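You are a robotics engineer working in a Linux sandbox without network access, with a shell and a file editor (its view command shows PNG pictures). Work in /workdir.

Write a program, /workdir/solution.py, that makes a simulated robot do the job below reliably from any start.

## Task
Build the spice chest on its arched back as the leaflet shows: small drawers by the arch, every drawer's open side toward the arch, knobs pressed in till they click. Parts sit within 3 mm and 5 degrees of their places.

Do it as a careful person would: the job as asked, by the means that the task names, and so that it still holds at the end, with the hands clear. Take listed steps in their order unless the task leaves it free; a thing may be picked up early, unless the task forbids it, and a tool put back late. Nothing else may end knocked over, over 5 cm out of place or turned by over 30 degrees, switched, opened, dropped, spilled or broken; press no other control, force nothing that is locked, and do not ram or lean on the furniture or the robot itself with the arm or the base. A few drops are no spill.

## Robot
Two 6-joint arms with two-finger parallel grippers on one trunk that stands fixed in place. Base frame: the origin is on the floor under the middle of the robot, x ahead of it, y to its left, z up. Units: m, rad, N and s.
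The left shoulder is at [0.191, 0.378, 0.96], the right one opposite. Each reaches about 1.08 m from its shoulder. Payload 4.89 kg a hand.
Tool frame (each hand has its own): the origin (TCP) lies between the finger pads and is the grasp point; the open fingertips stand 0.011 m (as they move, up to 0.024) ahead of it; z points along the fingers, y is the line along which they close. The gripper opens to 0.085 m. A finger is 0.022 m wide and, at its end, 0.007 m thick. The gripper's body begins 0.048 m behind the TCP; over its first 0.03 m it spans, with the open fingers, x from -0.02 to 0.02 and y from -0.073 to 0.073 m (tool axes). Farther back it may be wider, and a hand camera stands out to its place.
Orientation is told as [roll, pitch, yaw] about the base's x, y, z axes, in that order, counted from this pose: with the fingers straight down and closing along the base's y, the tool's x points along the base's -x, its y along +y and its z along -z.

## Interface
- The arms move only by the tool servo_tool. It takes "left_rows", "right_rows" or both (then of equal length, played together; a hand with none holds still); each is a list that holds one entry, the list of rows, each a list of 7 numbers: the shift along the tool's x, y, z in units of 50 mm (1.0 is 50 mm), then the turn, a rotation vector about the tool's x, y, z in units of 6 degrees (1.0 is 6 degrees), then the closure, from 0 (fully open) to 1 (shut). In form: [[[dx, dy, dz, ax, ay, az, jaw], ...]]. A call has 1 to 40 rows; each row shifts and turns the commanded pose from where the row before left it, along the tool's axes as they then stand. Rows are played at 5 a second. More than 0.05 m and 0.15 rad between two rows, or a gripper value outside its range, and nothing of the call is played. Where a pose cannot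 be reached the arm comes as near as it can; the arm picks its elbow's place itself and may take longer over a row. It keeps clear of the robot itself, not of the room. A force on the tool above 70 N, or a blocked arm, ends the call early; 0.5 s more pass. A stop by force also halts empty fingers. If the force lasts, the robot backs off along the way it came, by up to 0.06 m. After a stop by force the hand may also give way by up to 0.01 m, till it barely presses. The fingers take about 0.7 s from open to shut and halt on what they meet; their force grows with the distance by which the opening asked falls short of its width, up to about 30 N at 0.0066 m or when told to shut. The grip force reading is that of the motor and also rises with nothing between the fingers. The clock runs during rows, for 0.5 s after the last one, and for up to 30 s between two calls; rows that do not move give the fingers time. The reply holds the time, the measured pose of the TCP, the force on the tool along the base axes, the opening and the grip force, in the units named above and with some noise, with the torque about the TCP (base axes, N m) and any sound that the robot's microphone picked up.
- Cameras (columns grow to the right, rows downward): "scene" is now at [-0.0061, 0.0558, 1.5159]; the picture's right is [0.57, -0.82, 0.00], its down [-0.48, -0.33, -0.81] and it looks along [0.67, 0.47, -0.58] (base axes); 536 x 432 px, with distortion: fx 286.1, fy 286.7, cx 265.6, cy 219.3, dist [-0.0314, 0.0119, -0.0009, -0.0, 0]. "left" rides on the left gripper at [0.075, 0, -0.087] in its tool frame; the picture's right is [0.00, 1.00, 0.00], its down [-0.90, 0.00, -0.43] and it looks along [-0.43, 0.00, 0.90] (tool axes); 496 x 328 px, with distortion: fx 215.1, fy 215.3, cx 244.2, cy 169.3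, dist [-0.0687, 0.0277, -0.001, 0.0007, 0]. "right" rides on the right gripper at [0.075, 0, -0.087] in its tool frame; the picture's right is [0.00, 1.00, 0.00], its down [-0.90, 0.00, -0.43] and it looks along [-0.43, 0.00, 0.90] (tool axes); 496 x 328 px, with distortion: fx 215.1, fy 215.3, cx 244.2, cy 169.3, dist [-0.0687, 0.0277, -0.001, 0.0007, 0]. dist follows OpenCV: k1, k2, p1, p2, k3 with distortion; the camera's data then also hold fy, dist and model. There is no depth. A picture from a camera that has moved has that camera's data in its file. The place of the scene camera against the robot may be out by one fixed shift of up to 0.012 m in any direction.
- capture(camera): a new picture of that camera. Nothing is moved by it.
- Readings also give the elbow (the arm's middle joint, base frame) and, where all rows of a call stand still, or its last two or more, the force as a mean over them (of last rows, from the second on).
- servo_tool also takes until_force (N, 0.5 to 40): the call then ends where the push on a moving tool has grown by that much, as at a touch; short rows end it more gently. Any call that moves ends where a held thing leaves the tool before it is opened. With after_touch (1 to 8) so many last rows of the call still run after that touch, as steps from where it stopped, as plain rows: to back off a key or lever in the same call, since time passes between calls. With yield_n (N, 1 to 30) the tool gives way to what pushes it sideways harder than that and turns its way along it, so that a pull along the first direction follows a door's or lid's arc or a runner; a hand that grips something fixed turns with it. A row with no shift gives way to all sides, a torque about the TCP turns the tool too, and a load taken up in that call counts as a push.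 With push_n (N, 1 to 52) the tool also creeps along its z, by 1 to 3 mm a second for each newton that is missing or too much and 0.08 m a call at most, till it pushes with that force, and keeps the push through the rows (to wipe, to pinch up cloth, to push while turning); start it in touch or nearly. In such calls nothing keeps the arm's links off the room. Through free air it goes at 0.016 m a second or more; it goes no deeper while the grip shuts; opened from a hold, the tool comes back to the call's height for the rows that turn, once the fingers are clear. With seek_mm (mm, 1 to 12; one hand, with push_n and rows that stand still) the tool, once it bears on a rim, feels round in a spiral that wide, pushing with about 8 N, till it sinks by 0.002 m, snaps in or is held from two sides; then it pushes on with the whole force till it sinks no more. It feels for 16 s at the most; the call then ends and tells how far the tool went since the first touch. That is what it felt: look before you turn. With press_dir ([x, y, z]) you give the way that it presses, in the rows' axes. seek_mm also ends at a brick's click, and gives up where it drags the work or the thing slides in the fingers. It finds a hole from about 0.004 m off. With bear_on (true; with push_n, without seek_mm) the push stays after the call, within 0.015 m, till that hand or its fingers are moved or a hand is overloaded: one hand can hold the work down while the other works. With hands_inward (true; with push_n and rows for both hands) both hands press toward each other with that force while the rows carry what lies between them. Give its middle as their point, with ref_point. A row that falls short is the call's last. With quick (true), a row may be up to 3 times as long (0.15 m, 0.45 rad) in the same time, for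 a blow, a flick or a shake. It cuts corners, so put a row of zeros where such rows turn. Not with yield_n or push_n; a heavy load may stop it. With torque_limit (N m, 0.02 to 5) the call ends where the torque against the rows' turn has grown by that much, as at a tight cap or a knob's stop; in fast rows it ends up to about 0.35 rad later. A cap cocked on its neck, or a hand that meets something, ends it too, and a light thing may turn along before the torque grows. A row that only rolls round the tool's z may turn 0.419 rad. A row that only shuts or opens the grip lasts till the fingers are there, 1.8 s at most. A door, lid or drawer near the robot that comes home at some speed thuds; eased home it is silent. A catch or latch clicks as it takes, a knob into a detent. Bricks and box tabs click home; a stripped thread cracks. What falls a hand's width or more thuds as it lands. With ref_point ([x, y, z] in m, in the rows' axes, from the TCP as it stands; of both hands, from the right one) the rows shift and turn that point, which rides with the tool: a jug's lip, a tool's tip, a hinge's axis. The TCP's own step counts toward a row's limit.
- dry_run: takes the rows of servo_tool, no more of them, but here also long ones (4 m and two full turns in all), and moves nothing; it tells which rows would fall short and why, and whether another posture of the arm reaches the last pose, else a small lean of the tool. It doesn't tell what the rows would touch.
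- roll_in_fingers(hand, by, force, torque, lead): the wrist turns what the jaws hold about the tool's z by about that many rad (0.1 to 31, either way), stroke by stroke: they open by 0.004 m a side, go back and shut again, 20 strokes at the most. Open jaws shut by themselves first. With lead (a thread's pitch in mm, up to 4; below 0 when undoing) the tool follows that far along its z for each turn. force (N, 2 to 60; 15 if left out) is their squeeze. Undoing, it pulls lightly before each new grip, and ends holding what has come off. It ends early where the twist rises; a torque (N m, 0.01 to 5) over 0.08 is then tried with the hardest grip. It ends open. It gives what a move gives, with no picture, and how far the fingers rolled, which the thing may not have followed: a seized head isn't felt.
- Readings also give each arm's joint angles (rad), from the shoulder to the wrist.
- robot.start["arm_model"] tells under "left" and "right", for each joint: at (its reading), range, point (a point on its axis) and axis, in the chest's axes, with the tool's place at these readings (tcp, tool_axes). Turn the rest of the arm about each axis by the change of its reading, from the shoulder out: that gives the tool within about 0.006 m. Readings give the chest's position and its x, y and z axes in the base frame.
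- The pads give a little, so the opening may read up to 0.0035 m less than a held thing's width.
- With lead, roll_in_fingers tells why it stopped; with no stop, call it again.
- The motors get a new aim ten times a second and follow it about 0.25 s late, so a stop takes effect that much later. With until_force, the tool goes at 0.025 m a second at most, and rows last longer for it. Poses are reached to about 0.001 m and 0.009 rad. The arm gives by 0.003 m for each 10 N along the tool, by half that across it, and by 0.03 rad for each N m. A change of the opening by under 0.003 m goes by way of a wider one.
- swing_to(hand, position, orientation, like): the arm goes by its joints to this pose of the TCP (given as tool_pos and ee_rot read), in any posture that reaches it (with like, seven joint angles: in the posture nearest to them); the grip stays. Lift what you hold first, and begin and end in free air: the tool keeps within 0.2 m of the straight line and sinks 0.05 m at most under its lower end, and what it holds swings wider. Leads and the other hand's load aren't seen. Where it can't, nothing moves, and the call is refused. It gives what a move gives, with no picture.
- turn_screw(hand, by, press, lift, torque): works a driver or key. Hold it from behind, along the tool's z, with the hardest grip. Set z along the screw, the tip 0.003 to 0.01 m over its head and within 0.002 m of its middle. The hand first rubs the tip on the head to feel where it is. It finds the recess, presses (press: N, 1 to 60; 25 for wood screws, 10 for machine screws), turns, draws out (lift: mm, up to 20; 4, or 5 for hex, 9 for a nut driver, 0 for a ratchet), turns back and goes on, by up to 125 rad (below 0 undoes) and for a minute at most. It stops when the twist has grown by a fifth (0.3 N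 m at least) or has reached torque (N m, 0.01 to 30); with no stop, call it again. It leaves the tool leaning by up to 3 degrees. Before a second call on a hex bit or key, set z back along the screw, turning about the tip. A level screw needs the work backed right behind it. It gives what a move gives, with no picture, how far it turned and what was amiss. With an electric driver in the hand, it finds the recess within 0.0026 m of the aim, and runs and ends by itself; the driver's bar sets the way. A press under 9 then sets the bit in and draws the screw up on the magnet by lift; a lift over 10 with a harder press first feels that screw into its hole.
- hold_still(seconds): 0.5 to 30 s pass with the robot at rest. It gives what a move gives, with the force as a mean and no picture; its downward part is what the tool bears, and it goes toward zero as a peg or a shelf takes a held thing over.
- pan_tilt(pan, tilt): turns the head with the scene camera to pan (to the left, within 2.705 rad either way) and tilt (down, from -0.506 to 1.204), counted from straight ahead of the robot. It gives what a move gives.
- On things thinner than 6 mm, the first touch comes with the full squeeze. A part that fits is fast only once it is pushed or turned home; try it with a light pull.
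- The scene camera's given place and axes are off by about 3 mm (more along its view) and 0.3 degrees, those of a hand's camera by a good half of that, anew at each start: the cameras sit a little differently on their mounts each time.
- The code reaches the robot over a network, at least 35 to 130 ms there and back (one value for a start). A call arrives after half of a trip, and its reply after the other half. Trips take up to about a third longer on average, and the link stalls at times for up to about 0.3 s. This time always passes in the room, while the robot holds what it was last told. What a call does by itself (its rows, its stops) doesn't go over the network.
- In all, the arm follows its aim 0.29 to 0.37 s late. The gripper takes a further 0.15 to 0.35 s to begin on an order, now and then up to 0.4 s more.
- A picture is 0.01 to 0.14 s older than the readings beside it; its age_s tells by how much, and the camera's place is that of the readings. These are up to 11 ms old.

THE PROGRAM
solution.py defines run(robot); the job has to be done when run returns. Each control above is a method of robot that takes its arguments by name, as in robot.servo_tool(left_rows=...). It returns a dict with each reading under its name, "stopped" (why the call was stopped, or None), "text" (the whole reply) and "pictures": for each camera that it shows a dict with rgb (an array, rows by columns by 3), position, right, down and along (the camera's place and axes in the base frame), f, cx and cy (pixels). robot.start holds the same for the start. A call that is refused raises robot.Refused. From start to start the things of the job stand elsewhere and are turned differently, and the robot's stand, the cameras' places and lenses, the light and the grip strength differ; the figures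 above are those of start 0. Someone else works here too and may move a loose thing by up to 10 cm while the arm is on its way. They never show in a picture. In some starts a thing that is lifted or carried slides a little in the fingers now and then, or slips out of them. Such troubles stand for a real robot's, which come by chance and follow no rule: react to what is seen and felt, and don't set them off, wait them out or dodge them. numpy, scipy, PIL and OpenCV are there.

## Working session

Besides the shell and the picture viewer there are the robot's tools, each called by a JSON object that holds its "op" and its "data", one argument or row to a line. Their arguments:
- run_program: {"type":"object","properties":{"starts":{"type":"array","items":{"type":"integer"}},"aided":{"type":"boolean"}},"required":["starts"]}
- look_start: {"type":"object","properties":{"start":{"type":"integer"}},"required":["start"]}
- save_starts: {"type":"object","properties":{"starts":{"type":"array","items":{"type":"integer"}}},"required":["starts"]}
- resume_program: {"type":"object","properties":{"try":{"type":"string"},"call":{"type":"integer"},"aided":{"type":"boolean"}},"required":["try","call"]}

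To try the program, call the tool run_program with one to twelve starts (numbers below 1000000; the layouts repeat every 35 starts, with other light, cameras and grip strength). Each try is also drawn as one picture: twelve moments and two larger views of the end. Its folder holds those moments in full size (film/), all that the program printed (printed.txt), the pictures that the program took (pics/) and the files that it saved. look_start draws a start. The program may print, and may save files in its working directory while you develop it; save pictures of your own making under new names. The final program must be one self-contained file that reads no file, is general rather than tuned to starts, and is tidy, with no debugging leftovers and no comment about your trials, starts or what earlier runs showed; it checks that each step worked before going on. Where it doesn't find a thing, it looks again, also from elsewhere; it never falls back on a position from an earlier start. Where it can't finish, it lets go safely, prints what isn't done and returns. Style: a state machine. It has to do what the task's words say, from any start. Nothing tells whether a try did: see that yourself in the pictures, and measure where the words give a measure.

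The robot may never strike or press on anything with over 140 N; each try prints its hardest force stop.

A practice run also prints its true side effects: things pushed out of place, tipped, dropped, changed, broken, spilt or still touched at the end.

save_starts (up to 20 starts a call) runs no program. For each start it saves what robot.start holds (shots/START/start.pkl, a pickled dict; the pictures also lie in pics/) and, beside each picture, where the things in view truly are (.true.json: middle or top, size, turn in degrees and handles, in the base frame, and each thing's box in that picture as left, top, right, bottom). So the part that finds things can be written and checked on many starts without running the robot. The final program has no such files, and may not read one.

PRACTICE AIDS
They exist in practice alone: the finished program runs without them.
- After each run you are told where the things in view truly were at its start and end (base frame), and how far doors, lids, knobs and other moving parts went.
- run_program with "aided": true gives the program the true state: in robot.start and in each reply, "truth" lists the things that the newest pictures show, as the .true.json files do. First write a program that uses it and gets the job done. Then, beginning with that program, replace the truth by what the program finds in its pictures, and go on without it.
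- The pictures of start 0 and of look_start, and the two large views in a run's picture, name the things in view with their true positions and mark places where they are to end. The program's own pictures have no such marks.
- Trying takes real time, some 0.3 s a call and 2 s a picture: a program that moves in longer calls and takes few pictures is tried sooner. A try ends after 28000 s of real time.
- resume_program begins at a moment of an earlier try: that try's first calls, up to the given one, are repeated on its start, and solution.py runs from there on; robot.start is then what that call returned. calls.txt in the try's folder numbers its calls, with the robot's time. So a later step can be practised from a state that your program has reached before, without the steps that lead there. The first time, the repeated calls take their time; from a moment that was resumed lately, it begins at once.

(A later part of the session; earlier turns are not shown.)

```bash
cd /workdir && cat dev/src/10* dev/src/20* dev/src/30*
```

```text
import functools
import itertools
from collections import Counter, namedtuple

import cv2
import numpy as np
from scipy.linalg import block_diag
from scipy.optimize import linear_sum_assignment
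from scipy.spatial.transform import Rotation

# --------------------------------------------------------------------------------------
# Geometry. A pose is a 4 x 4 matrix; a box is a pose and three half sizes.
# --------------------------------------------------------------------------------------

MM = 0.001
X, Y, UP = np.eye(3)
SIGNS = np.array(list(itertools.product((-1.0, 1.0), repeat=3)))


def norm(v):
    return np.linalg.norm(v, axis=-1)


def unit(v):
    v = np.asarray(v, float)
    return v / np.maximum(norm(v), 1e-12)[..., None]


def turn(vector):
    return cv2.Rodrigues(np.asarray(vector, float))[0]


def rotvec(R):
    return Rotation.from_matrix(R[:3, :3]).as_rotvec()


def pose(p=(0, 0, 0), R=np.eye(3)):
    T = np.eye(4)
    T[:3, :3], T[:3, 3] = R, p
    return T


def flat_pose(x, y, z, yaw=0.0):
    return pose((x, y, z), turn(UP * yaw))


def spun(T, angle):
    return T @ flat_pose(0, 0, 0, angle)


def inv(T):
    return pose(-T[:3, :3].T @ T[:3, 3], T[:3, :3].T)


def apply(T, points):
    return np.asarray(points) @ T[:3, :3].T + T[:3, 3]


def local(T, points):
    return (np.asarray(points) - T[:3, 3]) @ T[:3, :3]


def shifted(T, by):
    return pose(T[:3, 3] + by, T[:3, :3])


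def at_height(T, z):
    return shifted(T, UP * (z - T[2, 3]))


def turned_about(T, point, vector):
    return pose(point, turn(vector)) @ pose(-np.asarray(point)) @ T


def heading(v):
    return float(np.arctan2(v[1], v[0]))


def direction(azimuth):
    return np.array([np.cos(azimuth), np.sin(azimuth), 0.0])


def wrap(angle):
    return (angle + np.pi) % (2 * np.pi) - np.pi


def angle_between(a, b):
    return float(np.arccos(np.clip(unit(a) @ unit(b), -1, 1)))


def cross(a, b):
    return np.array([a[1] * b[2] - a[2] * b[1], a[2] * b[0] - a[0] * b[2], a[0] * b[1] - a[1] * b[0]])


def swing(a, b):
    """The shortest rotation vector that takes direction a to direction b."""
    return unit(cross(a, b)) * angle_between(a, b)


def axes(z, y):
    """The rotation with this z axis and with its y axis as near to y as may be."""
    z = unit(z)
    x = unit(cross(y, z))
    return np.column_stack([x, cross(z, x), z])


def bar(a, b, half_x, half_y, y=Y):
    """The box that runs from point a to point b."""
    a, b = np.asarray(a, float), np.asarray(b, float)
    return pose((a + b) / 2, axes(b - a, y)), np.array([half_x, half_y, norm(b - a) / 2])


def moved_boxes(T, boxes):
    return [(T @ B, half) for B, half in boxes]


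def corners(boxes):
    return np.vstack([apply(T, SIGNS * half) for T, half in boxes])


def box_points(boxes, spacing):
    """Points that cover the faces of the boxes."""
    out = []
    for T, half in boxes:
        ticks = [np.linspace(-1, 1, int(np.ceil(2 * h / spacing)) + 1) for h in half]
        grid = np.stack(np.meshgrid(*ticks), -1).reshape(-1, 3)
        out.append(apply(T, grid[np.abs(grid).max(1) > 0.999] * half))
    return np.vstack(out)


def clearance(boxes, others, enough=0.05):
    """The least gap between two sets of boxes, by separating axes; negative in overlap."""
    if not boxes or not others:
        return enough
    (A, a), (B, b) = (map(np.array, zip(*group)) for group in (boxes, others))
    i, j = np.nonzero(norm(A[:, None, :3, 3] - B[:, :3, 3]) < norm(a)[:, None] + norm(b) + enough)
    U, V = A[i, :3, :3], B[j, :3, :3]
    skew = np.cross(U[..., None], V[:, :, None], axis=1).reshape(-1, 3, 9) + 1e-9
    ways = unit(np.concatenate([U, V, skew], 2).transpose(0, 2, 1))
    apart = np.abs(ways @ (A[i] - B[j])[:, :3, 3:])
    gaps = apart - np.abs(ways @ U) @ a[i, :, None] - np.abs(ways @ V) @ b[j, :, None]
    return gaps.max(1).min(initial=enough)


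def hidden(eye, points, boxes):
    """Which points have a box between them and the eye."""
    if not boxes:
        return np.zeros(len(points), bool)
    T, half = map(np.array, zip(*boxes))
    start = T[:, :3, :3].transpose(0, 2, 1) @ (np.transpose(points) - T[:, :3, 3:])
    ray = T[:, :3, :3].transpose(0, 2, 1) @ (eye[:, None] - T[:, :3, 3:]) - start + 1e-12
    middle, within = -start / ray, (half[..., None] - 0.3 * MM) / np.abs(ray)
    enter, leave = (middle - within).max(1), (middle + within).min(1)
    return ((enter < leave) & (enter > 0) & (enter < 1)).any(0)


# --------------------------------------------------------------------------------------
# The parts. A part's frame lies in its middle: x along it, z up as it sits in the chest,
# and grooves, sockets or the open side toward +y. The chest's frame lies on the back's
# upper face, midway between the dowels, with y toward the arch.
# --------------------------------------------------------------------------------------

DEPTH = 70 * MM  # of the carcass, its boards and the drawers
BACK_THICKNESS = 9 * MM
DOWEL_X, DOWEL_Y, DOWEL_HEIGHT = 100 * MM, 31 * MM, 12 * MM
RACK_FLOOR, RACK_HEIGHT = 6 * MM, 16 * MM
BEVEL_HEIGHT, BEVEL_WIDTH = 4, 1.5  # mm
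STEM_LENGTH, KNOB_HEAD = 10 * MM, 9 * MM  # the head's middle lies so far above the knob's


def rectangle(half_x, half_y):
    return [(-half_x, half_y), (-half_x, -half_y), (half_x, -half_y), (half_x, half_y)]


def hole(x, y, radius):
    return [(x + radius * np.cos(a), y - radius * np.sin(a)) for a in np.arange(12) * np.pi / 6]


class Shape:
    """A part's bounding box and its edges, sampled to points. Sizes are given in mm."""

    def __init__(self, name, material, size, middle=(0, 0, 0)):
        self.name, self.material = name, material
        self.half = np.array(size) * MM / 2
        self.boxes = [(pose(np.array(middle) * MM), self.half)]
        # For each sample: its point, the edge's direction, then for both faces that meet
        # there the normal and the way across the face to its far edge.
        self.edges = np.zeros((0, 6, 3))

    def edges_from(self, eye):
        return self.edges

    def add_edge(self, a, b, *faces):
        count = max(1, round(norm(b - a) / 3))
        for t in (np.arange(count) + 0.5) / count:
            row = [(a + t * (b - a)) * MM, unit(b - a), faces[0], faces[1] * MM, faces[2], faces[3] * MM]
            self.edges = np.concatenate([self.edges, [row]])

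    def add_prism(self, outline, low, high, top=True, bottom=True, uprights=True):
        """An upright prism; the outline runs with the wood on its left."""
        points = np.column_stack([outline, np.zeros(len(outline))])
        for a, b, c in zip(points, np.roll(points, -1, 0), np.roll(points, -2, 0)):
            out, next_out = cross(unit(b - a), UP), cross(unit(c - b), UP)
            if top:
                self.add_edge(a + high * UP, b + high * UP, UP, -9 * out, out, (low - high) * UP)
            if bottom:
                self.add_edge(a + low * UP, b + low * UP, -UP, -9 * out, out, (high - low) * UP)
            if uprights and cross(out, next_out)[2] > 0.5:
                self.add_edge(b + low * UP, b + high * UP, out, a - b, next_out, c - b)
        return self

    def add_bevel(self, end):
        """The upper (+1) or lower (-1) end of a box that is bevelled all round there."""
        half = self.half / MM
        points = np.column_stack([rectangle(*half[:2]), np.full(4, end * (half[2] - BEVEL_HEIGHT))])
        for a, b in zip(points, np.roll(points, -1, 0)):
            out = cross(unit(b - a), UP)
            slope = end * BEVEL_HEIGHT * UP - BEVEL_WIDTH * out
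            normal = unit(BEVEL_HEIGHT * out + end * BEVEL_WIDTH * UP)
            self.add_edge(a, b, out, -9 * end * UP, normal, 3 * slope)
            self.add_edge(a + slope, b + slope, end * UP, -9 * out, normal, -3 * slope)
        return self


class Turned(Shape):
    """A part turned on a lathe; its edges are its outline as it shows from the eye."""

    def __init__(self, name, material, profile):
        z, radius = np.array(profile, float).T
        super().__init__(name, material, (2 * radius.max(), 2 * radius.max(), np.ptp(z)))
        self.z = np.linspace(z[0], z[-1], 61) * MM
        self.radius = np.interp(self.z, z * MM, radius * MM)

    def edges_from(self, eye):
        sight = unit(eye)
        aside = unit(cross(UP, sight) + 1e-9)
        upward, onward = cross(sight, aside), cross(UP, aside)
        sine, cosine = upward[2], np.copysign(max(abs(sight[2]), 0.07), sight[2])
        middle, extent = self.z * sine, self.radius * abs(cosine)
        low, high = (middle - extent).min(), (middle + extent).max()
        levels = low + (high - low) * (1 - np.cos(np.linspace(0.08, np.pi - 0.08, 22))) / 2
        offsets = (levels[:, None] - middle) / cosine
        widths = np.sqrt(np.maximum(self.radius ** 2 - offsets ** 2, 0))
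        widest = np.arange(len(levels)), widths.argmax(1)
        spine = np.outer(self.z[widest[1]], UP) + np.outer(offsets[widest], onward)
        flank = np.outer(widths[widest], aside)
        points = np.vstack([spine + flank, (spine - flank)[::-1]])
        inward = unit(np.cross(sight, np.roll(points, -1, 0) - np.roll(points, 1, 0)))
        front = np.broadcast_to(sight, points.shape)
        return np.stack([points, np.cross(inward, sight), front, 9 * MM * inward, -front, 9 * MM * inward], 1)


def board_shape(name, length, shoulders, thickness, notches=(), end=0):
    """Notches are (middle, width at the face, width at the bottom, depth)."""
    outline = rectangle(shoulders / 2, thickness / 2)
    for x, mouth, bottom, deep in sorted(notches, reverse=True):
        y = thickness / 2
        outline += [(x + mouth / 2, y), (x + bottom / 2, y - deep), (x - bottom / 2, y - deep), (x - mouth / 2, y)]
    shape = Shape(name, "cherry", (length, thickness, 70))
    shape.add_prism(outline, -35, 35, uprights=end < thickness)
    if end:
        shape.add_prism(rectangle(length / 2, end / 2), -31, 31, top=False, bottom=False)
    return shape


def box_shape(name, size, holes, bevel=0):
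    x, y, z = np.array(size) / 2
    shape = Shape(name, "pine", size).add_prism(rectangle(x, y), bevel - z, z, bottom=not bevel)
    for at in holes:
        shape.add_prism(hole(at, 0, 4.8), -z, z, bottom=False, uprights=False)
    return shape.add_bevel(-1) if bevel else shape


def back_shape():
    radius = (106 ** 2 + 34 ** 2) / (2 * 34)
    angles = np.linspace(1, -1, 25) * np.arcsin(106 / radius)
    arch = [(radius * np.sin(a), 110 - radius * (1 - np.cos(a))) for a in angles]
    shape = Shape("arched back", "cherry", (212, 186, 9), middle=(0, 17, -4.5))
    shape.add_prism([(-106, -76), (106, -76)] + arch, -9, 0, uprights=False)
    for x, y in rectangle(DOWEL_X, DOWEL_Y):
        shape.boxes.append(bar((x, y, 0), (x, y, DOWEL_HEIGHT), 3 * MM, 3 * MM))
    return shape.add_prism(hole(0, 94, 4.8), -9, 0, bottom=False, uprights=False)


GROOVES = [(x, 8.6, 8.6, 3) for x in (-32.67, 32.67)]
BACK = back_shape()
SIDE = board_shape("side", 152, 152, 12, [(-62, 7.6, 10.8, 6), (0, 10.6, 10.6, 4), (62, 7.6, 10.8, 6)])
SIDE.add_prism(hole(-31, 0, 3.4), -35, -20, top=False, uprights=False)
SIDE.add_prism(hole(31, 0, 3.4), -35, -20, top=False, uprights=False)
PLAIN = board_shape("plain dovetailed board", 199, 187, 12, end=10)
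GROOVED = board_shape("grooved dovetailed board", 199, 187, 12, GROOVES, end=10)
SHELF = board_shape("shelf", 195, 191, 10, GROOVES, end=10)
DIVIDER = Shape("divider", "cherry", (56, 8, 70)).add_prism(rectangle(28, 4), -31, 31, top=False, bottom=False)
DIVIDER.add_bevel(1).add_bevel(-1)
WIDE = box_shape("wide drawer", (186, 50, 70), [0], BEVEL_HEIGHT)
SMALL = box_shape("small drawer", (56, 50, 70), [0], BEVEL_HEIGHT)
BLOCK = box_shape("knob block", (190, 48, 22), [-67.5, -22.5, 22.5, 67.5])
KNOB = Turned("knob", "walnut", [(-15, 4.2), (-14, 4.5), (-5.2, 4.5), (-5, 7.5), (-1.5, 5.2), (2, 5.2),
                                 (5.5, 9.8), (9, 10.2), (12, 9.8), (13.5, 8), (15, 3)])
BOARDS = (SIDE, PLAIN, GROOVED, SHELF, DIVIDER)
DRAWERS = (WIDE, SMALL)
# The ways round that a part's box looks the same: as it is, and turned over about x, y and z.
FLIPS = [np.diag([*signs, 1.0]) for signs in ((1, 1, 1), (1, -1, -1), (-1, 1, -1), (-1, -1, 1))]
WRONG_FLIPS = {SIDE: [1, 2, 3], GROOVED: [1, 3], SHELF: [1, 3], WIDE: [1, 2, 3], SMALL: [1, 2, 3]}

# entry: how far above home the part engages; touch: the push (N) that it takes without turning in the fingers
Place = namedtuple("Place", "shape x y z spins entry touch")
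QUARTER = np.pi / 2
DRAWER_PLACES = [Place(SMALL, x * 65.33 * MM, 30.5 * MM, DEPTH / 2, (0,), DEPTH, 4) for x in (-1, 1, 0)]
DRAWER_PLACES.append(Place(WIDE, 0, -30.5 * MM, DEPTH / 2, (0,), DEPTH, 2.5))
LEAFLET = [Place(SIDE, DOWEL_X, 0, DEPTH / 2, (QUARTER,), DOWEL_HEIGHT, 8),
           Place(SIDE, -DOWEL_X, 0, DEPTH / 2, (-QUARTER,), DOWEL_HEIGHT, 8),
           Place(PLAIN, 0, -62 * MM, DEPTH / 2, (0, np.pi), DEPTH, 2.5),
           Place(GROOVED, 0, 62 * MM, DEPTH / 2, (np.pi,), DEPTH, 2.5),
           Place(SHELF, 0, 0, DEPTH / 2, (0,), DEPTH, 2.5),
           *(Place(DIVIDER, x * 32.67 * MM, 30.5 * MM, DEPTH / 2, (QUARTER, -QUARTER), DEPTH, 4) for x in (-1, 1)),
           *DRAWER_PLACES,
           *(Place(KNOB, drawer.x, drawer.y, DEPTH + KNOB.half[2] - STEM_LENGTH,
                   tuple(np.arange(16) * np.pi / 8), STEM_LENGTH, 4) for drawer in DRAWER_PLACES)]
KIT = Counter([BACK, BLOCK] + [place.shape for place in LEAFLET])


class Part:
    """A shape and where it was last seen. It moves with its carrier: a hand or the back."""

    def __init__(self, shape, T):
        self.shape, self.offset, self.carrier = shape, T, None
        self.evidence = np.zeros(len(FLIPS))  # for each way round that it may be

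    @property
    def T(self):
        return self.carrier.T @ self.offset if self.carrier else self.offset

    @T.setter
    def T(self, T):
        self.offset = inv(self.carrier.T) @ T if self.carrier else T

    def ride(self, carrier):
        self.carrier, self.T = carrier, self.T

    @property
    def p(self):
        return self.T[:3, 3]

    @property
    def boxes(self):
        return moved_boxes(self.T, self.shape.boxes)

    @property
    def certainty(self):
        """How much more speaks for the part being this way round than any wrong one."""
        return self.evidence[0] - self.evidence[WRONG_FLIPS.get(self.shape, [])].max(initial=-np.inf)


def boxes_of(parts):
    return [box for part in parts for box in part.boxes]


# --------------------------------------------------------------------------------------
# The arms: kinematics, the room that they take up, and motion.
# --------------------------------------------------------------------------------------

OPEN = 0.085
FINGERS_DOWN = np.diag([-1.0, 1.0, -1.0])
CAMERA_ALONG = unit([-0.4297, 0, 0.903])
CAMERA = pose((0.075, 0, -0.087), np.column_stack([Y, cross(CAMERA_ALONG, Y), CAMERA_ALONG]))
CLEAR_SIGHT = unit([-0.24, 0, 0.97])  # tool axes: the middle of what the fingers leave free
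ROW_SHIFT, ROW_TURN = 0.05, np.radians(6)


def fingertip(width):
    """How far the fingertips stand ahead of the TCP at this opening."""
    return min(0.024, np.sqrt(0.0572 ** 2 - (width / 2 - 0.005) ** 2) - 0.0321)


@functools.lru_cache(maxsize=None)
def hand_boxes(width):
    """The gripper, its camera and the wrist, in the tool frame."""
    tip, gap = fingertip(width), width / 2
    boxes = [bar((0, 0, -0.062), (0, 0, -0.1), 0.036, 0.045),
             bar((0, 0, -0.1), (0, 0, -0.2), 0.04, 0.04),
             (CAMERA @ pose((0, 0, -0.014)), np.array([0.03, 0.018, 0.014]))]
    elbow = 0.056 + 0.25 * gap, -0.055 - 0.55 * gap
    links = [((gap + 0.0038, tip), (gap + 0.0038, tip - 0.038), 0.011, 0.0038),
             ((gap + 0.009, tip - 0.016), (gap + 0.016, tip - 0.05), 0.0135, 0.005),
             ((gap + 0.015, tip - 0.036), (gap + 0.015, tip - 0.058), 0.018, 0.015),
             ((gap + 0.008, tip - 0.045), (0.013, -0.083), 0.0195, 0.007),
             ((gap + 0.024, tip - 0.048), elbow, 0.0135, 0.009),
             (elbow, (0.03, -0.092), 0.0135, 0.009)]
    for side in (-1, 1):
        for a, b, half_x, half_y in links:
            boxes.append(bar((0, side * a[0], a[1]), (0, side * b[0], b[1]), half_x, half_y))
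    return boxes


class Arm:
    """One arm with its hand; its link lengths come from the robot's own arm model."""

    def __init__(self, rig, name):
        self.rig, self.name = rig, name
        self.jaw = 0.0
        self.mount = np.eye(4)  # correction of the hand camera's given place
        model = rig.readings["arm_model"][name]
        point, axis, tcp = (np.array(model[key]) for key in ("point", "axis", "tcp"))
        across = axis[1]
        self.base = point[0] + rig.readings["chest position"]
        self.upper = norm(np.cross(point[3] - point[1], across))
        self.fore = norm(np.cross(point[4] - point[3], across))
        self.wrist = abs((tcp - point[5]) @ axis[5])
        self.tool = abs((tcp - point[5]) @ axis[6])
        self.offset = (point[5] - point[0]) @ across

    def read(self, what):
        return self.rig.readings[f"{self.name}_{what}"]

    @property
    def T(self):
        R = Rotation.from_euler("xyz", self.read("ee_rot")).as_matrix()
        return pose(self.read("tool_pos"), R @ FINGERS_DOWN)

    @property
    def width(self):
        return self.read("gripper_width")

    @property
    def other(self):
        return self.rig.right if self is self.rig.left else self.rig.left

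    def bearing(self, point):
        return heading(np.asarray(point) - self.base)

    def wrist_frame(self, p, z):
        """The wrist's centre, the normal of the arm's plane and the last link but one."""
        centre = p - self.tool * z
        d = centre - self.base
        azimuth = heading(d) - np.arcsin(np.clip(self.offset / np.hypot(d[0], d[1]), -1, 1))
        across = direction(azimuth + np.pi / 2)
        return centre, across, unit(cross(z, across))

    def posture(self, T):
        """Spare reach (m), the last joint's angle, and nearness to the wrist's singularity."""
        z = T[:3, 2]
        centre, across, link = self.wrist_frame(T[:3, 3], z)
        stretch = norm(centre - self.wrist * link - self.offset * across - self.base)
        spin = np.arctan2(cross(link, T[:3, 0]) @ z, -link @ T[:3, 0])
        return self.upper + self.fore - stretch, spin, abs(z @ across)

    def reaches(self, T, spare=0.008):
        left, spin, singular = self.posture(T)
        return spare <= left < 0.6 and abs(spin) < 2.93 and singular < 0.93

    def within_reach(self, T, spare=0.012):
        """The pose, drawn toward the shoulder as far as it must be."""
        return shifted(T, -1.2 * max(0, spare - self.posture(T)[0]) * direction(self.bearing(T[:3, 3])))

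    def boxes(self, T=None, width=None):
        """The hand and the arm's links in the base frame."""
        T = self.T if T is None else T
        width = self.width if width is None else width
        z = T[:3, 2]
        centre, across, link = self.wrist_frame(T[:3, 3], z)
        knuckle = centre - self.wrist * link
        inward = self.offset * across
        span = knuckle - inward - self.base
        d = norm(span)
        along = (d * d + self.upper ** 2 - self.fore ** 2) / (2 * d)
        rise = np.sqrt(max(self.upper ** 2 - along ** 2, 0))
        elbow = self.base + unit(span) * along + cross(unit(span), across) * rise
        return moved_boxes(T, hand_boxes(round(width, 3))) + [
            bar(centre + 0.06 * z, centre - 0.06 * z, 0.042, 0.042, link),
            bar(centre, knuckle - 0.06 * link, 0.042, 0.042, across),
            bar(knuckle, knuckle - 1.4 * inward, 0.042, 0.042, UP),
            bar(knuckle - inward, elbow, 0.045, 0.045, across),
            bar(elbow - 0.4 * inward, elbow + 1.5 * inward, 0.062, 0.062, UP),
            bar(elbow + inward, self.base + inward, 0.058, 0.058, across)]

    def line(self, A, B, step):
        """Poses from A to B, at most one row apart; the last joint stays within its range."""
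        spin_a, spin_b = self.posture(A)[1], self.posture(B)[1]
        tilt = swing(A[:3, 2], B[:3, 2])

        def between(t):
            p, z = A[:3, 3] * (1 - t) + B[:3, 3] * t, turn(tilt * t) @ A[:3, 2]
            x = turn(-z * (spin_a * (1 - t) + spin_b * t)) @ -self.wrist_frame(p, z)[2]
            return pose(p, axes(z, cross(z, x)))

        count = max(1, int(np.ceil(norm(B[:3, 3] - A[:3, 3]) / step)))
        while True:
            poses = [between(i / count) for i in range(count + 1)]
            worst = max(norm(rotvec(inv(a) @ b)) for a, b in zip(poses, poses[1:]))
            if worst <= 0.14 or count > 400:
                return poses[1:]
            count = max(count + 1, int(count * worst / 0.14))

    def path(self, goals, step=0.045):
        poses = [self.T]
        for goal in goals:
            poses += self.line(poses[-1], goal, step)
        return poses

    def rows(self, goals, step=0.045):
        poses = self.path(goals, step)
        steps = [inv(a) @ b for a, b in zip(poses, poses[1:])]
        return [[*(D[:3, 3] / ROW_SHIFT).tolist(), *(rotvec(D) / ROW_TURN).tolist(), self.jaw]
                for D in steps]

    def still(self, count):
        return [[0.0] * 6 + [self.jaw]] * count

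    def move(self, *goals, step=0.045, rest=0, **options):
        """Goes through the goals in straight lines. Tells why it was stopped, or None."""
        return self.rig.play({self: self.rows(goals, step) + self.still(rest)}, **options)

    def settle(self, goal, points=((0, 0, 0),), within=0.7 * MM, tries=4):
        """Corrects the pose till these points of the tool frame are over their places."""
        for _ in range(tries):
            error = apply(goal, points) - apply(self.T, points)
            if norm(error * (1, 1, 0.5)).max() < within:
                break
            self.move(goal)

    def set_jaw(self, width):
        self.jaw = float(np.clip(1 - width / OPEN, 0, 1))

    def grip(self, width):
        self.set_jaw(width)
        self.rig.play({self: self.still(2)})

    def looking(self, target, distance, azimuth, elevation):
        """The tool pose whose camera sees the target along this azimuth, downward by elevation."""
        pitch = elevation - np.arctan2(CLEAR_SIGHT[2], -CLEAR_SIGHT[0])
        R = turn(UP * azimuth) @ turn(Y * pitch) @ FINGERS_DOWN
        return pose(target - R @ (distance * CLEAR_SIGHT + CAMERA[:3, 3]), R)


class Rig:
    """The robot: both arms, the cameras and the newest readings."""

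    def __init__(self, robot):
        self.robot, self.readings = robot, robot.start
        self.heard = ""
        self.left, self.right = Arm(self, "left"), Arm(self, "right")
        self.arms = (self.left, self.right)

    def play(self, rows, **options):
        """Plays the rows of one or both arms. Tells why it was stopped, or None."""
        count = max(map(len, rows.values()))
        rows = {arm: own + arm.still(count - len(own)) for arm, own in rows.items()}
        for first in range(0, count, 40):
            call = {f"{arm.name}_rows": [own[first:first + 40]] for arm, own in rows.items()}
            self.readings = self.robot.servo_tool(**call, **options)
            self.heard += str(self.readings.get("heard", ""))
            if self.readings["stopped"]:
                break
        return self.readings["stopped"]

    def view(self, arm=None):
        """A new picture from this arm's hand camera, or from the scene camera."""
        camera = arm.name if arm else "scene"
        picture = self.robot.capture(camera=camera)["pictures"][camera]
        return View(picture, arm, self.left.boxes() + self.right.boxes())
```

```bash
cd /workdir && cat dev/src/40* dev/src/50* dev/src/60*
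```

```text
# --------------------------------------------------------------------------------------
# Pictures.
# --------------------------------------------------------------------------------------

def ramp(value, low, high):
    return np.clip((value - low) / (high - low), 0, 1)


class View:
    """A picture with its camera, what the robot hides in it, and a map of each material."""

    def __init__(self, picture, arm, robot_boxes):
        self.arm = arm
        self.rgb = np.asarray(picture["rgb"], np.float32)
        self.linear = (self.rgb / 255) ** 2.2
        self.size = np.array(self.rgb.shape[1::-1])
        self.focal = np.array([picture["f"], picture.get("fy", picture["f"])])
        self.centre = np.array([picture["cx"], picture["cy"]])
        self.distortion = np.array(picture.get("dist", np.zeros(5)), float)
        self.given = pose(picture["position"], axes(picture["along"], picture["down"]))
        if arm:
            self.given = arm.T @ CAMERA
        self.free = 1 - self.cover(robot_boxes, 3)
        red, green, blue = np.log(cv2.GaussianBlur(self.rgb, (0, 0), 0.6) + 6).transpose(2, 0, 1)
        warmth = red - green - 0.4 * (green - blue)
        self.maps = {
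            "cherry": ramp(warmth, 0.1, 0.22),
            "walnut": ramp(warmth, 0.03, 0.13) * ramp(-red, -5.4, -5.15),
            "pine": ramp(green, 4.4, 4.8) * ramp(-warmth, -0.2, -0.1) * ramp(red - green, -0.05, -0.01),
        }

    @property
    def T(self):
        return self.given @ self.arm.mount if self.arm else self.given

    @property
    def eye(self):
        return self.T[:3, 3]

    def pixels(self, q):
        """Pixels of points given in the camera's own frame."""
        depth = np.maximum(q[..., 2], 1e-4)
        x, y = q[..., 0] / depth, q[..., 1] / depth
        shrink = np.minimum(1, 4 / np.sqrt(x * x + y * y + 1e-12))
        x, y = x * shrink, y * shrink
        r = np.minimum(x * x + y * y, 3)
        k1, k2, p1, p2, k3 = self.distortion
        gain = 1 + r * (k1 + r * (k2 + r * k3))
        u = x * gain + 2 * p1 * x * y + p2 * (r + 2 * x * x)
        v = y * gain + 2 * p2 * x * y + p1 * (r + 2 * y * y)
        return np.stack([u, v], -1) * self.focal + self.centre

    def project(self, points):
        return self.pixels(local(self.T, points))

    def cover(self, boxes, grow):
        """A picture that is 1 where the boxes show, grown by so many pixels."""
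        mask = np.zeros(self.rgb.shape[:2], np.uint8)
        for box in boxes:
            q = local(self.T, box_points([box], box[1].max() / 2))
            uv = self.pixels(q[q[:, 2] > 0.004])
            if len(uv) > 2:
                cv2.fillConvexPoly(mask, cv2.convexHull(uv.round().astype(np.int32)), 1)
        return cv2.dilate(mask, np.ones((2 * grow + 1,) * 2, np.uint8)).astype(np.float32)


def sample(image, uv, smooth=cv2.INTER_LINEAR):
    """The image's values at these pixels; 0 outside of it."""
    where = uv.reshape(len(uv), -1, 2).astype(np.float32)
    return cv2.remap(image, where, None, smooth).reshape(uv.shape[:-1] + image.shape[2:])


# --------------------------------------------------------------------------------------
# Fitting the parts' edges to pictures.
# --------------------------------------------------------------------------------------

EDGE_NOISE = 1.0  # pixels
VIEW_SPREAD = np.diag(np.repeat([0.3 * MM, 0.001], 3))
MOUNT_SPREAD = np.diag(np.repeat([3 * MM, 0.005], 3))


def visible_edges(part, view, blockers):
    """The part's edge samples that show clearly: points, pixels, normals, inward signs."""
    edges = part.shape.edges_from(local(part.T, view.eye)) @ part.T[:3, :3].T
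    points = edges[:, 0] + part.p
    uv = view.project(points)
    facing = np.einsum("nfk,nk->nf", edges[:, (2, 4)], unit(view.eye - points)) > 0
    faint = facing.all(1) & ((edges[:, 2] * edges[:, 4]).sum(1) > 0.8)
    keep = facing.any(1) & ~faint & (uv > 6).all(1) & (uv < view.size - 7).all(1)
    edges, points, uv, facing = edges[keep], points[keep], uv[keep], facing[keep]
    if not len(points):
        return points, uv, uv, np.zeros(0)
    along = view.project(points + MM * edges[:, 1]) - uv
    normal = unit(along)[:, ::-1] * (1, -1)
    across = view.project(points[:, None] + edges[:, (3, 5)]) - uv[:, None]
    breadth = np.einsum("nfk,nk->nf", across, normal) * facing
    sliver = ((np.abs(breadth) > 0.3) & (np.abs(breadth) < 2.2)).any(1)
    widest = breadth[np.arange(len(uv)), np.abs(breadth).argmax(1)]
    end_on = np.abs((edges[:, 1] * unit(view.eye - points)).sum(1)) > 0.95
    keep = ~sliver & ~end_on & (sample(view.free, uv) > 0.99) & ~hidden(view.eye, points, blockers)
    return points[keep], uv[keep], normal[keep], np.sign(widest[keep])


def find_edges(view, material, uv, normal, inward, reach):
    """How far along each normal the picture's edge lies, and how clear it is (0 to 1)."""
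    steps = np.arange(-reach - 2, reach + 2.1, 0.5)
    line = uv[:, None] + steps[:, None] * normal[:, None]
    aside = 0.6 * normal[:, None, ::-1] * (1, -1)
    profile = sum(sample(view.linear, line + s * aside, cv2.INTER_CUBIC) for s in (-1, 1)) / 2
    slope = norm(profile[:, 2:] - profile[:, :-2])
    level = np.maximum(profile, 0) + 0.004
    contrast = norm((level[:, 6:] - level[:, :-6]) / (level[:, 6:] + level[:, :-6]))
    before, here, after = slope[:, 1:-3], slope[:, 2:-2], slope[:, 3:-1]
    behind = line[:, 3:-3] + 2 * (inward[:, None] * normal)[:, None]
    wood = sample(view.maps[material], behind)
    clear = ramp(contrast, 0.07, 0.35) * (0.25 + 0.75 * wood) * ((here >= before) & (here > after))
    best = np.arange(len(uv)), (clear * np.exp(-0.5 * (steps[3:-3] / reach) ** 2)).argmax(1)
    bend = np.minimum(before[best] - 2 * here[best] + after[best], -1e-9)
    return steps[3:-3][best[1]] + np.clip(0.25 * (before[best] - after[best]) / bend, -0.5, 0.5), clear[best]


def small_motion(v):
    return pose(v[:3], turn(v[3:]))


def fit(loose, views, fixed=(), blockers=(), reaches=(5, 3, 1.5, 1.5), calibrate=()):
    """Moves parts till their edges lie on those in the pictures.

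    `loose` maps each part to how far it may be off. `fixed` parts steady the pictures and
    their carriers. The cameras of the arms in `calibrate` are refitted as well.
    """
    parts = list(loose) + list(fixed)
    spreads = {**loose, **dict.fromkeys(views, VIEW_SPREAD), **dict.fromkeys(calibrate, MOUNT_SPREAD)}
    column = {thing: np.arange(6 * i, 6 * i + 6) for i, thing in enumerate(spreads)}
    total = np.zeros(6 * len(spreads))
    for reach in reaches:
        solid = list(blockers) + boxes_of(parts)
        terms = []
        for view, part in itertools.product(views, parts):
            points, uv, normal, inward = visible_edges(part, view, solid)
            if len(points) < 4:
                continue
            q = local(view.T, points)
            pull = np.einsum("nak,nk->na", view.pixels(q[:, None] + 1e-5 * np.eye(3)) - uv[:, None], normal) / 1e-5
            slopes = dict.fromkeys((view, view.arm), -np.hstack([pull, np.cross(q, pull)]))
            pull = pull @ view.T[:3, :3].T
            for body in loose.keys() & {part, part.carrier}:
                slopes[body] = np.hstack([pull, np.cross(points - body.p, pull)])
            things = [thing for thing in slopes if thing in column]
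            terms.append((np.concatenate([column[thing] for thing in things]),
                          np.hstack([slopes[thing] @ spreads[thing] for thing in things]),
                          *find_edges(view, part.shape.material, uv, normal, inward, reach)))
        change = np.zeros(len(total))
        for scale in (1, 0.5, 0.3, 0.25):
            H, b = np.eye(len(total)), -total
            for own, J, offset, clear in terms:
                weight = clear / (1 + ((J @ change[own] - offset) / (scale * reach)) ** 2) ** 2 / EDGE_NOISE ** 2
                H[np.ix_(own, own)] += (J.T * weight) @ J
                b[own] += J.T @ (weight * offset)
            change = np.linalg.solve(H, b)
        for part in loose:
            total[column[part]] += change[column[part]]
            part.T = pose(part.p) @ small_motion(loose[part] @ change[column[part]]) @ pose(-part.p) @ part.T
        for arm in calibrate:
            total[column[arm]] += change[column[arm]]
            arm.mount = arm.mount @ small_motion(MOUNT_SPREAD @ change[column[arm]])


class Support(namedtuple("Support", "share count")):
    """The share of a part's visible edge samples that the pictures bear out, and their number."""

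    @property
    def score(self):
        return (self.share - 0.45) * self.count


def support(part, views, blockers=()):
    hits = []
    for view in views:
        points, uv, normal, inward = visible_edges(part, view, list(blockers) + part.boxes)
        if len(points):
            offset, clear = find_edges(view, part.shape.material, uv, normal, inward, 1.5)
            hits += list(ramp(clear, 0, 0.5) * ramp(-np.abs(offset), -1.5, -0.5))
    return Support(float(sum(hits) / (len(hits) + 3)), len(hits))


def on_bench(shift=0.02, lift=1.5 * MM, tilt=0.004):
    """How far a part that stands on something level may be off."""
    return np.diag([shift, shift, lift, tilt, tilt, 10 * shift])


def in_hand(arm):
    """How far a part between two flat pads may be off."""
    R = arm.T[:3, :3]
    return block_diag(R, R) @ np.diag([3 * MM, 0.4 * MM, 3 * MM, 0.01, 0.05, 0.008])


# --------------------------------------------------------------------------------------
# The bench: what is known of the things on it, and moving the arms among them.
# --------------------------------------------------------------------------------------

ROOM = 12 * MM  # kept free around a travelling hand and its load


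class Trouble(Exception):
    """A step did not work out."""


class Bench:
    def __init__(self, rig):
        self.rig = rig
        self.frame = np.eye(4)  # on the table top amid the kit, with x away from the robot
        self.parts = []  # all that was found, be it loose, in a hand or built in
        self.rack = []  # its box, once it is known
        self.outline = np.zeros((0, 3))  # points that are known to lie over the table
        self.unseen = []  # boxes over what has not been looked at yet

    @property
    def back(self):
        return next((part for part in self.parts if part.shape is BACK), None)

    @property
    def z(self):
        return self.frame[2, 3]

    @property
    def missing(self):
        return KIT - Counter(part.shape for part in self.parts)

    @property
    def built(self):
        return self.carried_by(self.back) if self.back else []

    def loose(self, *shapes):
        return [part for part in self.carried_by(None) if part.shape in shapes]

    def carried_by(self, carrier):
        return [part for part in self.parts if part.carrier is carrier]

    def others(self, *parts):
        return boxes_of(part for part in self.parts if part not in parts)

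    def add(self, part):
        self.parts.append(part)
        self.outline = np.vstack([self.outline, corners(part.boxes[:1])])

    def on_table(self, points, margin):
        hull = cv2.convexHull(self.outline[:, :2].astype(np.float32))
        return all(cv2.pointPolygonTest(hull, (float(x), float(y)), True) > margin for x, y, _ in points)

    def surroundings(self):
        """The table, the rack, and fences behind and beside the kit, where other things stand."""
        points = local(self.frame, np.vstack([self.outline, self.frame[:3, 3]]))
        low, high = points.min(0), points.max(0)
        fences = [(pose((0.1, 0, -0.05)), np.array([0.33, 1.2, 0.05])),
                  (pose((high[0] + 0.185, 0, 0)), np.array([0.1, 1.2, 0.3])),
                  (pose((0, max(high[1], 0.35) + 0.35, 0)), np.array([1, 0.1, 1]))]
        return moved_boxes(self.frame, fences) + self.rack + self.unseen

    def obstacles(self, arm, but=()):
        return self.surroundings() + self.others(*self.carried_by(arm), *but)

    def body(self, arm, T, width=None):
        """The arm and its load with the tool at T."""
        load = [Part(part.shape, T @ part.offset) for part in self.carried_by(arm)]
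        return arm.boxes(T, width) + boxes_of(load)

    def route(self, arm, goal):
        """Waypoints to the goal that keep clear of everything, or None."""
        if clearance(self.body(arm, goal), arm.other.boxes()) < ROOM:
            return None
        start, obstacles = arm.T, self.obstacles(arm) + arm.other.boxes()
        ends = [(T[:3, 3], clearance(self.body(arm, T), obstacles) - MM) for T in (start, goal)]

        def free(T):
            needed = min([ROOM] + [room for p, room in ends if norm(T[:3, 3] - p) < 0.06])
            return arm.reaches(T, 0) and clearance(self.body(arm, T), obstacles) > needed

        def aloft(T, lift, inward):
            T = at_height(T, max(start[2, 3], goal[2, 3]) + lift)
            return arm.within_reach(shifted(T, -inward * direction(arm.bearing(T[:3, 3]))))

        routes = [[goal]]
        for lift, inward in ((0, 0), (0.04, 0), (0, 0.1), (0.1, 0), (0.1, 0.15), (0.2, 0), (0.25, 0.2)):
            first, second = aloft(start, lift, inward), aloft(goal, lift, inward)
            routes += [[first, goal], [second, goal], [first, second, goal]]
        return next((way for way in routes if all(map(free, arm.path(way, 0.025)[1:]))), None)

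    def follow(self, arm, goal, rest=0):
        """Takes the hand to the goal if there is a free way, and tells whether there was."""
        route = self.route(arm, goal)
        step = 0.03 if self.carried_by(arm) else 0.045
        if route and (arm.move(*route, step=step, rest=rest) or norm(arm.T[:3, 3] - goal[:3, 3]) > 0.015):
            raise Trouble(f"the {arm.name} arm was stopped on its way")
        return bool(route)

    def go(self, arm, goal, rest=0):
        """Takes the hand to the goal; the other arm makes way if it has to."""
        for in_the_way in ((), (arm.other,), (arm, arm.other)):
            self.park(*in_the_way)
            if self.follow(arm, goal, rest):
                return
        raise Trouble(f"there is no free way for the {arm.name} arm")

    def park(self, *arms):
        for arm in arms:
            azimuth = arm.bearing(apply(self.frame, (0, 0.3 if arm is self.rig.left else -0.3, 0)))
            goal = pose(arm.base + 0.5 * direction(azimuth), turn(UP * azimuth) @ FINGERS_DOWN)
            goal = at_height(goal, self.z + 0.3)
            if norm(goal[:3, 3] - arm.T[:3, 3]) > 0.02:
                self.follow(arm, goal)

    def vantage(self, arm, target, distance, azimuths, elevation, avoid=()):
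        """The free pose whose view of the target is most like the one asked for, or None."""
        obstacles, blockers = self.obstacles(arm) + list(avoid), self.others() + list(avoid)
        changes = itertools.product(np.arange(-8, 9) * 0.25, (0, -0.15, 0.15, -0.35, 0.35, -0.6), (1, 1.3, 1.7))
        for aside, steeper, farther in sorted(changes, key=lambda c: abs(c[0]) + 2 * abs(c[1]) + 1.5 * c[2]):
            for azimuth in azimuths:
                T = arm.looking(target, distance * farther, azimuth + aside, elevation + steeper)
                if (arm.reaches(T, 0.015) and not hidden((T @ CAMERA)[:3, 3], [target], blockers)[0]
                        and clearance(self.body(arm, T, OPEN), obstacles) > 1.5 * ROOM):
                    return T
        return None

    def look(self, arm, target, distance, azimuths, elevation, avoid=()):
        """Takes an open hand's camera to a vantage. Gives its view in a list, which may be empty."""
        T = self.vantage(arm, target, distance, azimuths, elevation, avoid)
        if T is None:
            return []
        arm.set_jaw(OPEN)
        self.go(arm, T, rest=1)
        return [self.rig.view(arm)]

    def nearest_arm(self, point):
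        return min(self.rig.arms, key=lambda arm: norm(arm.base - point))
```

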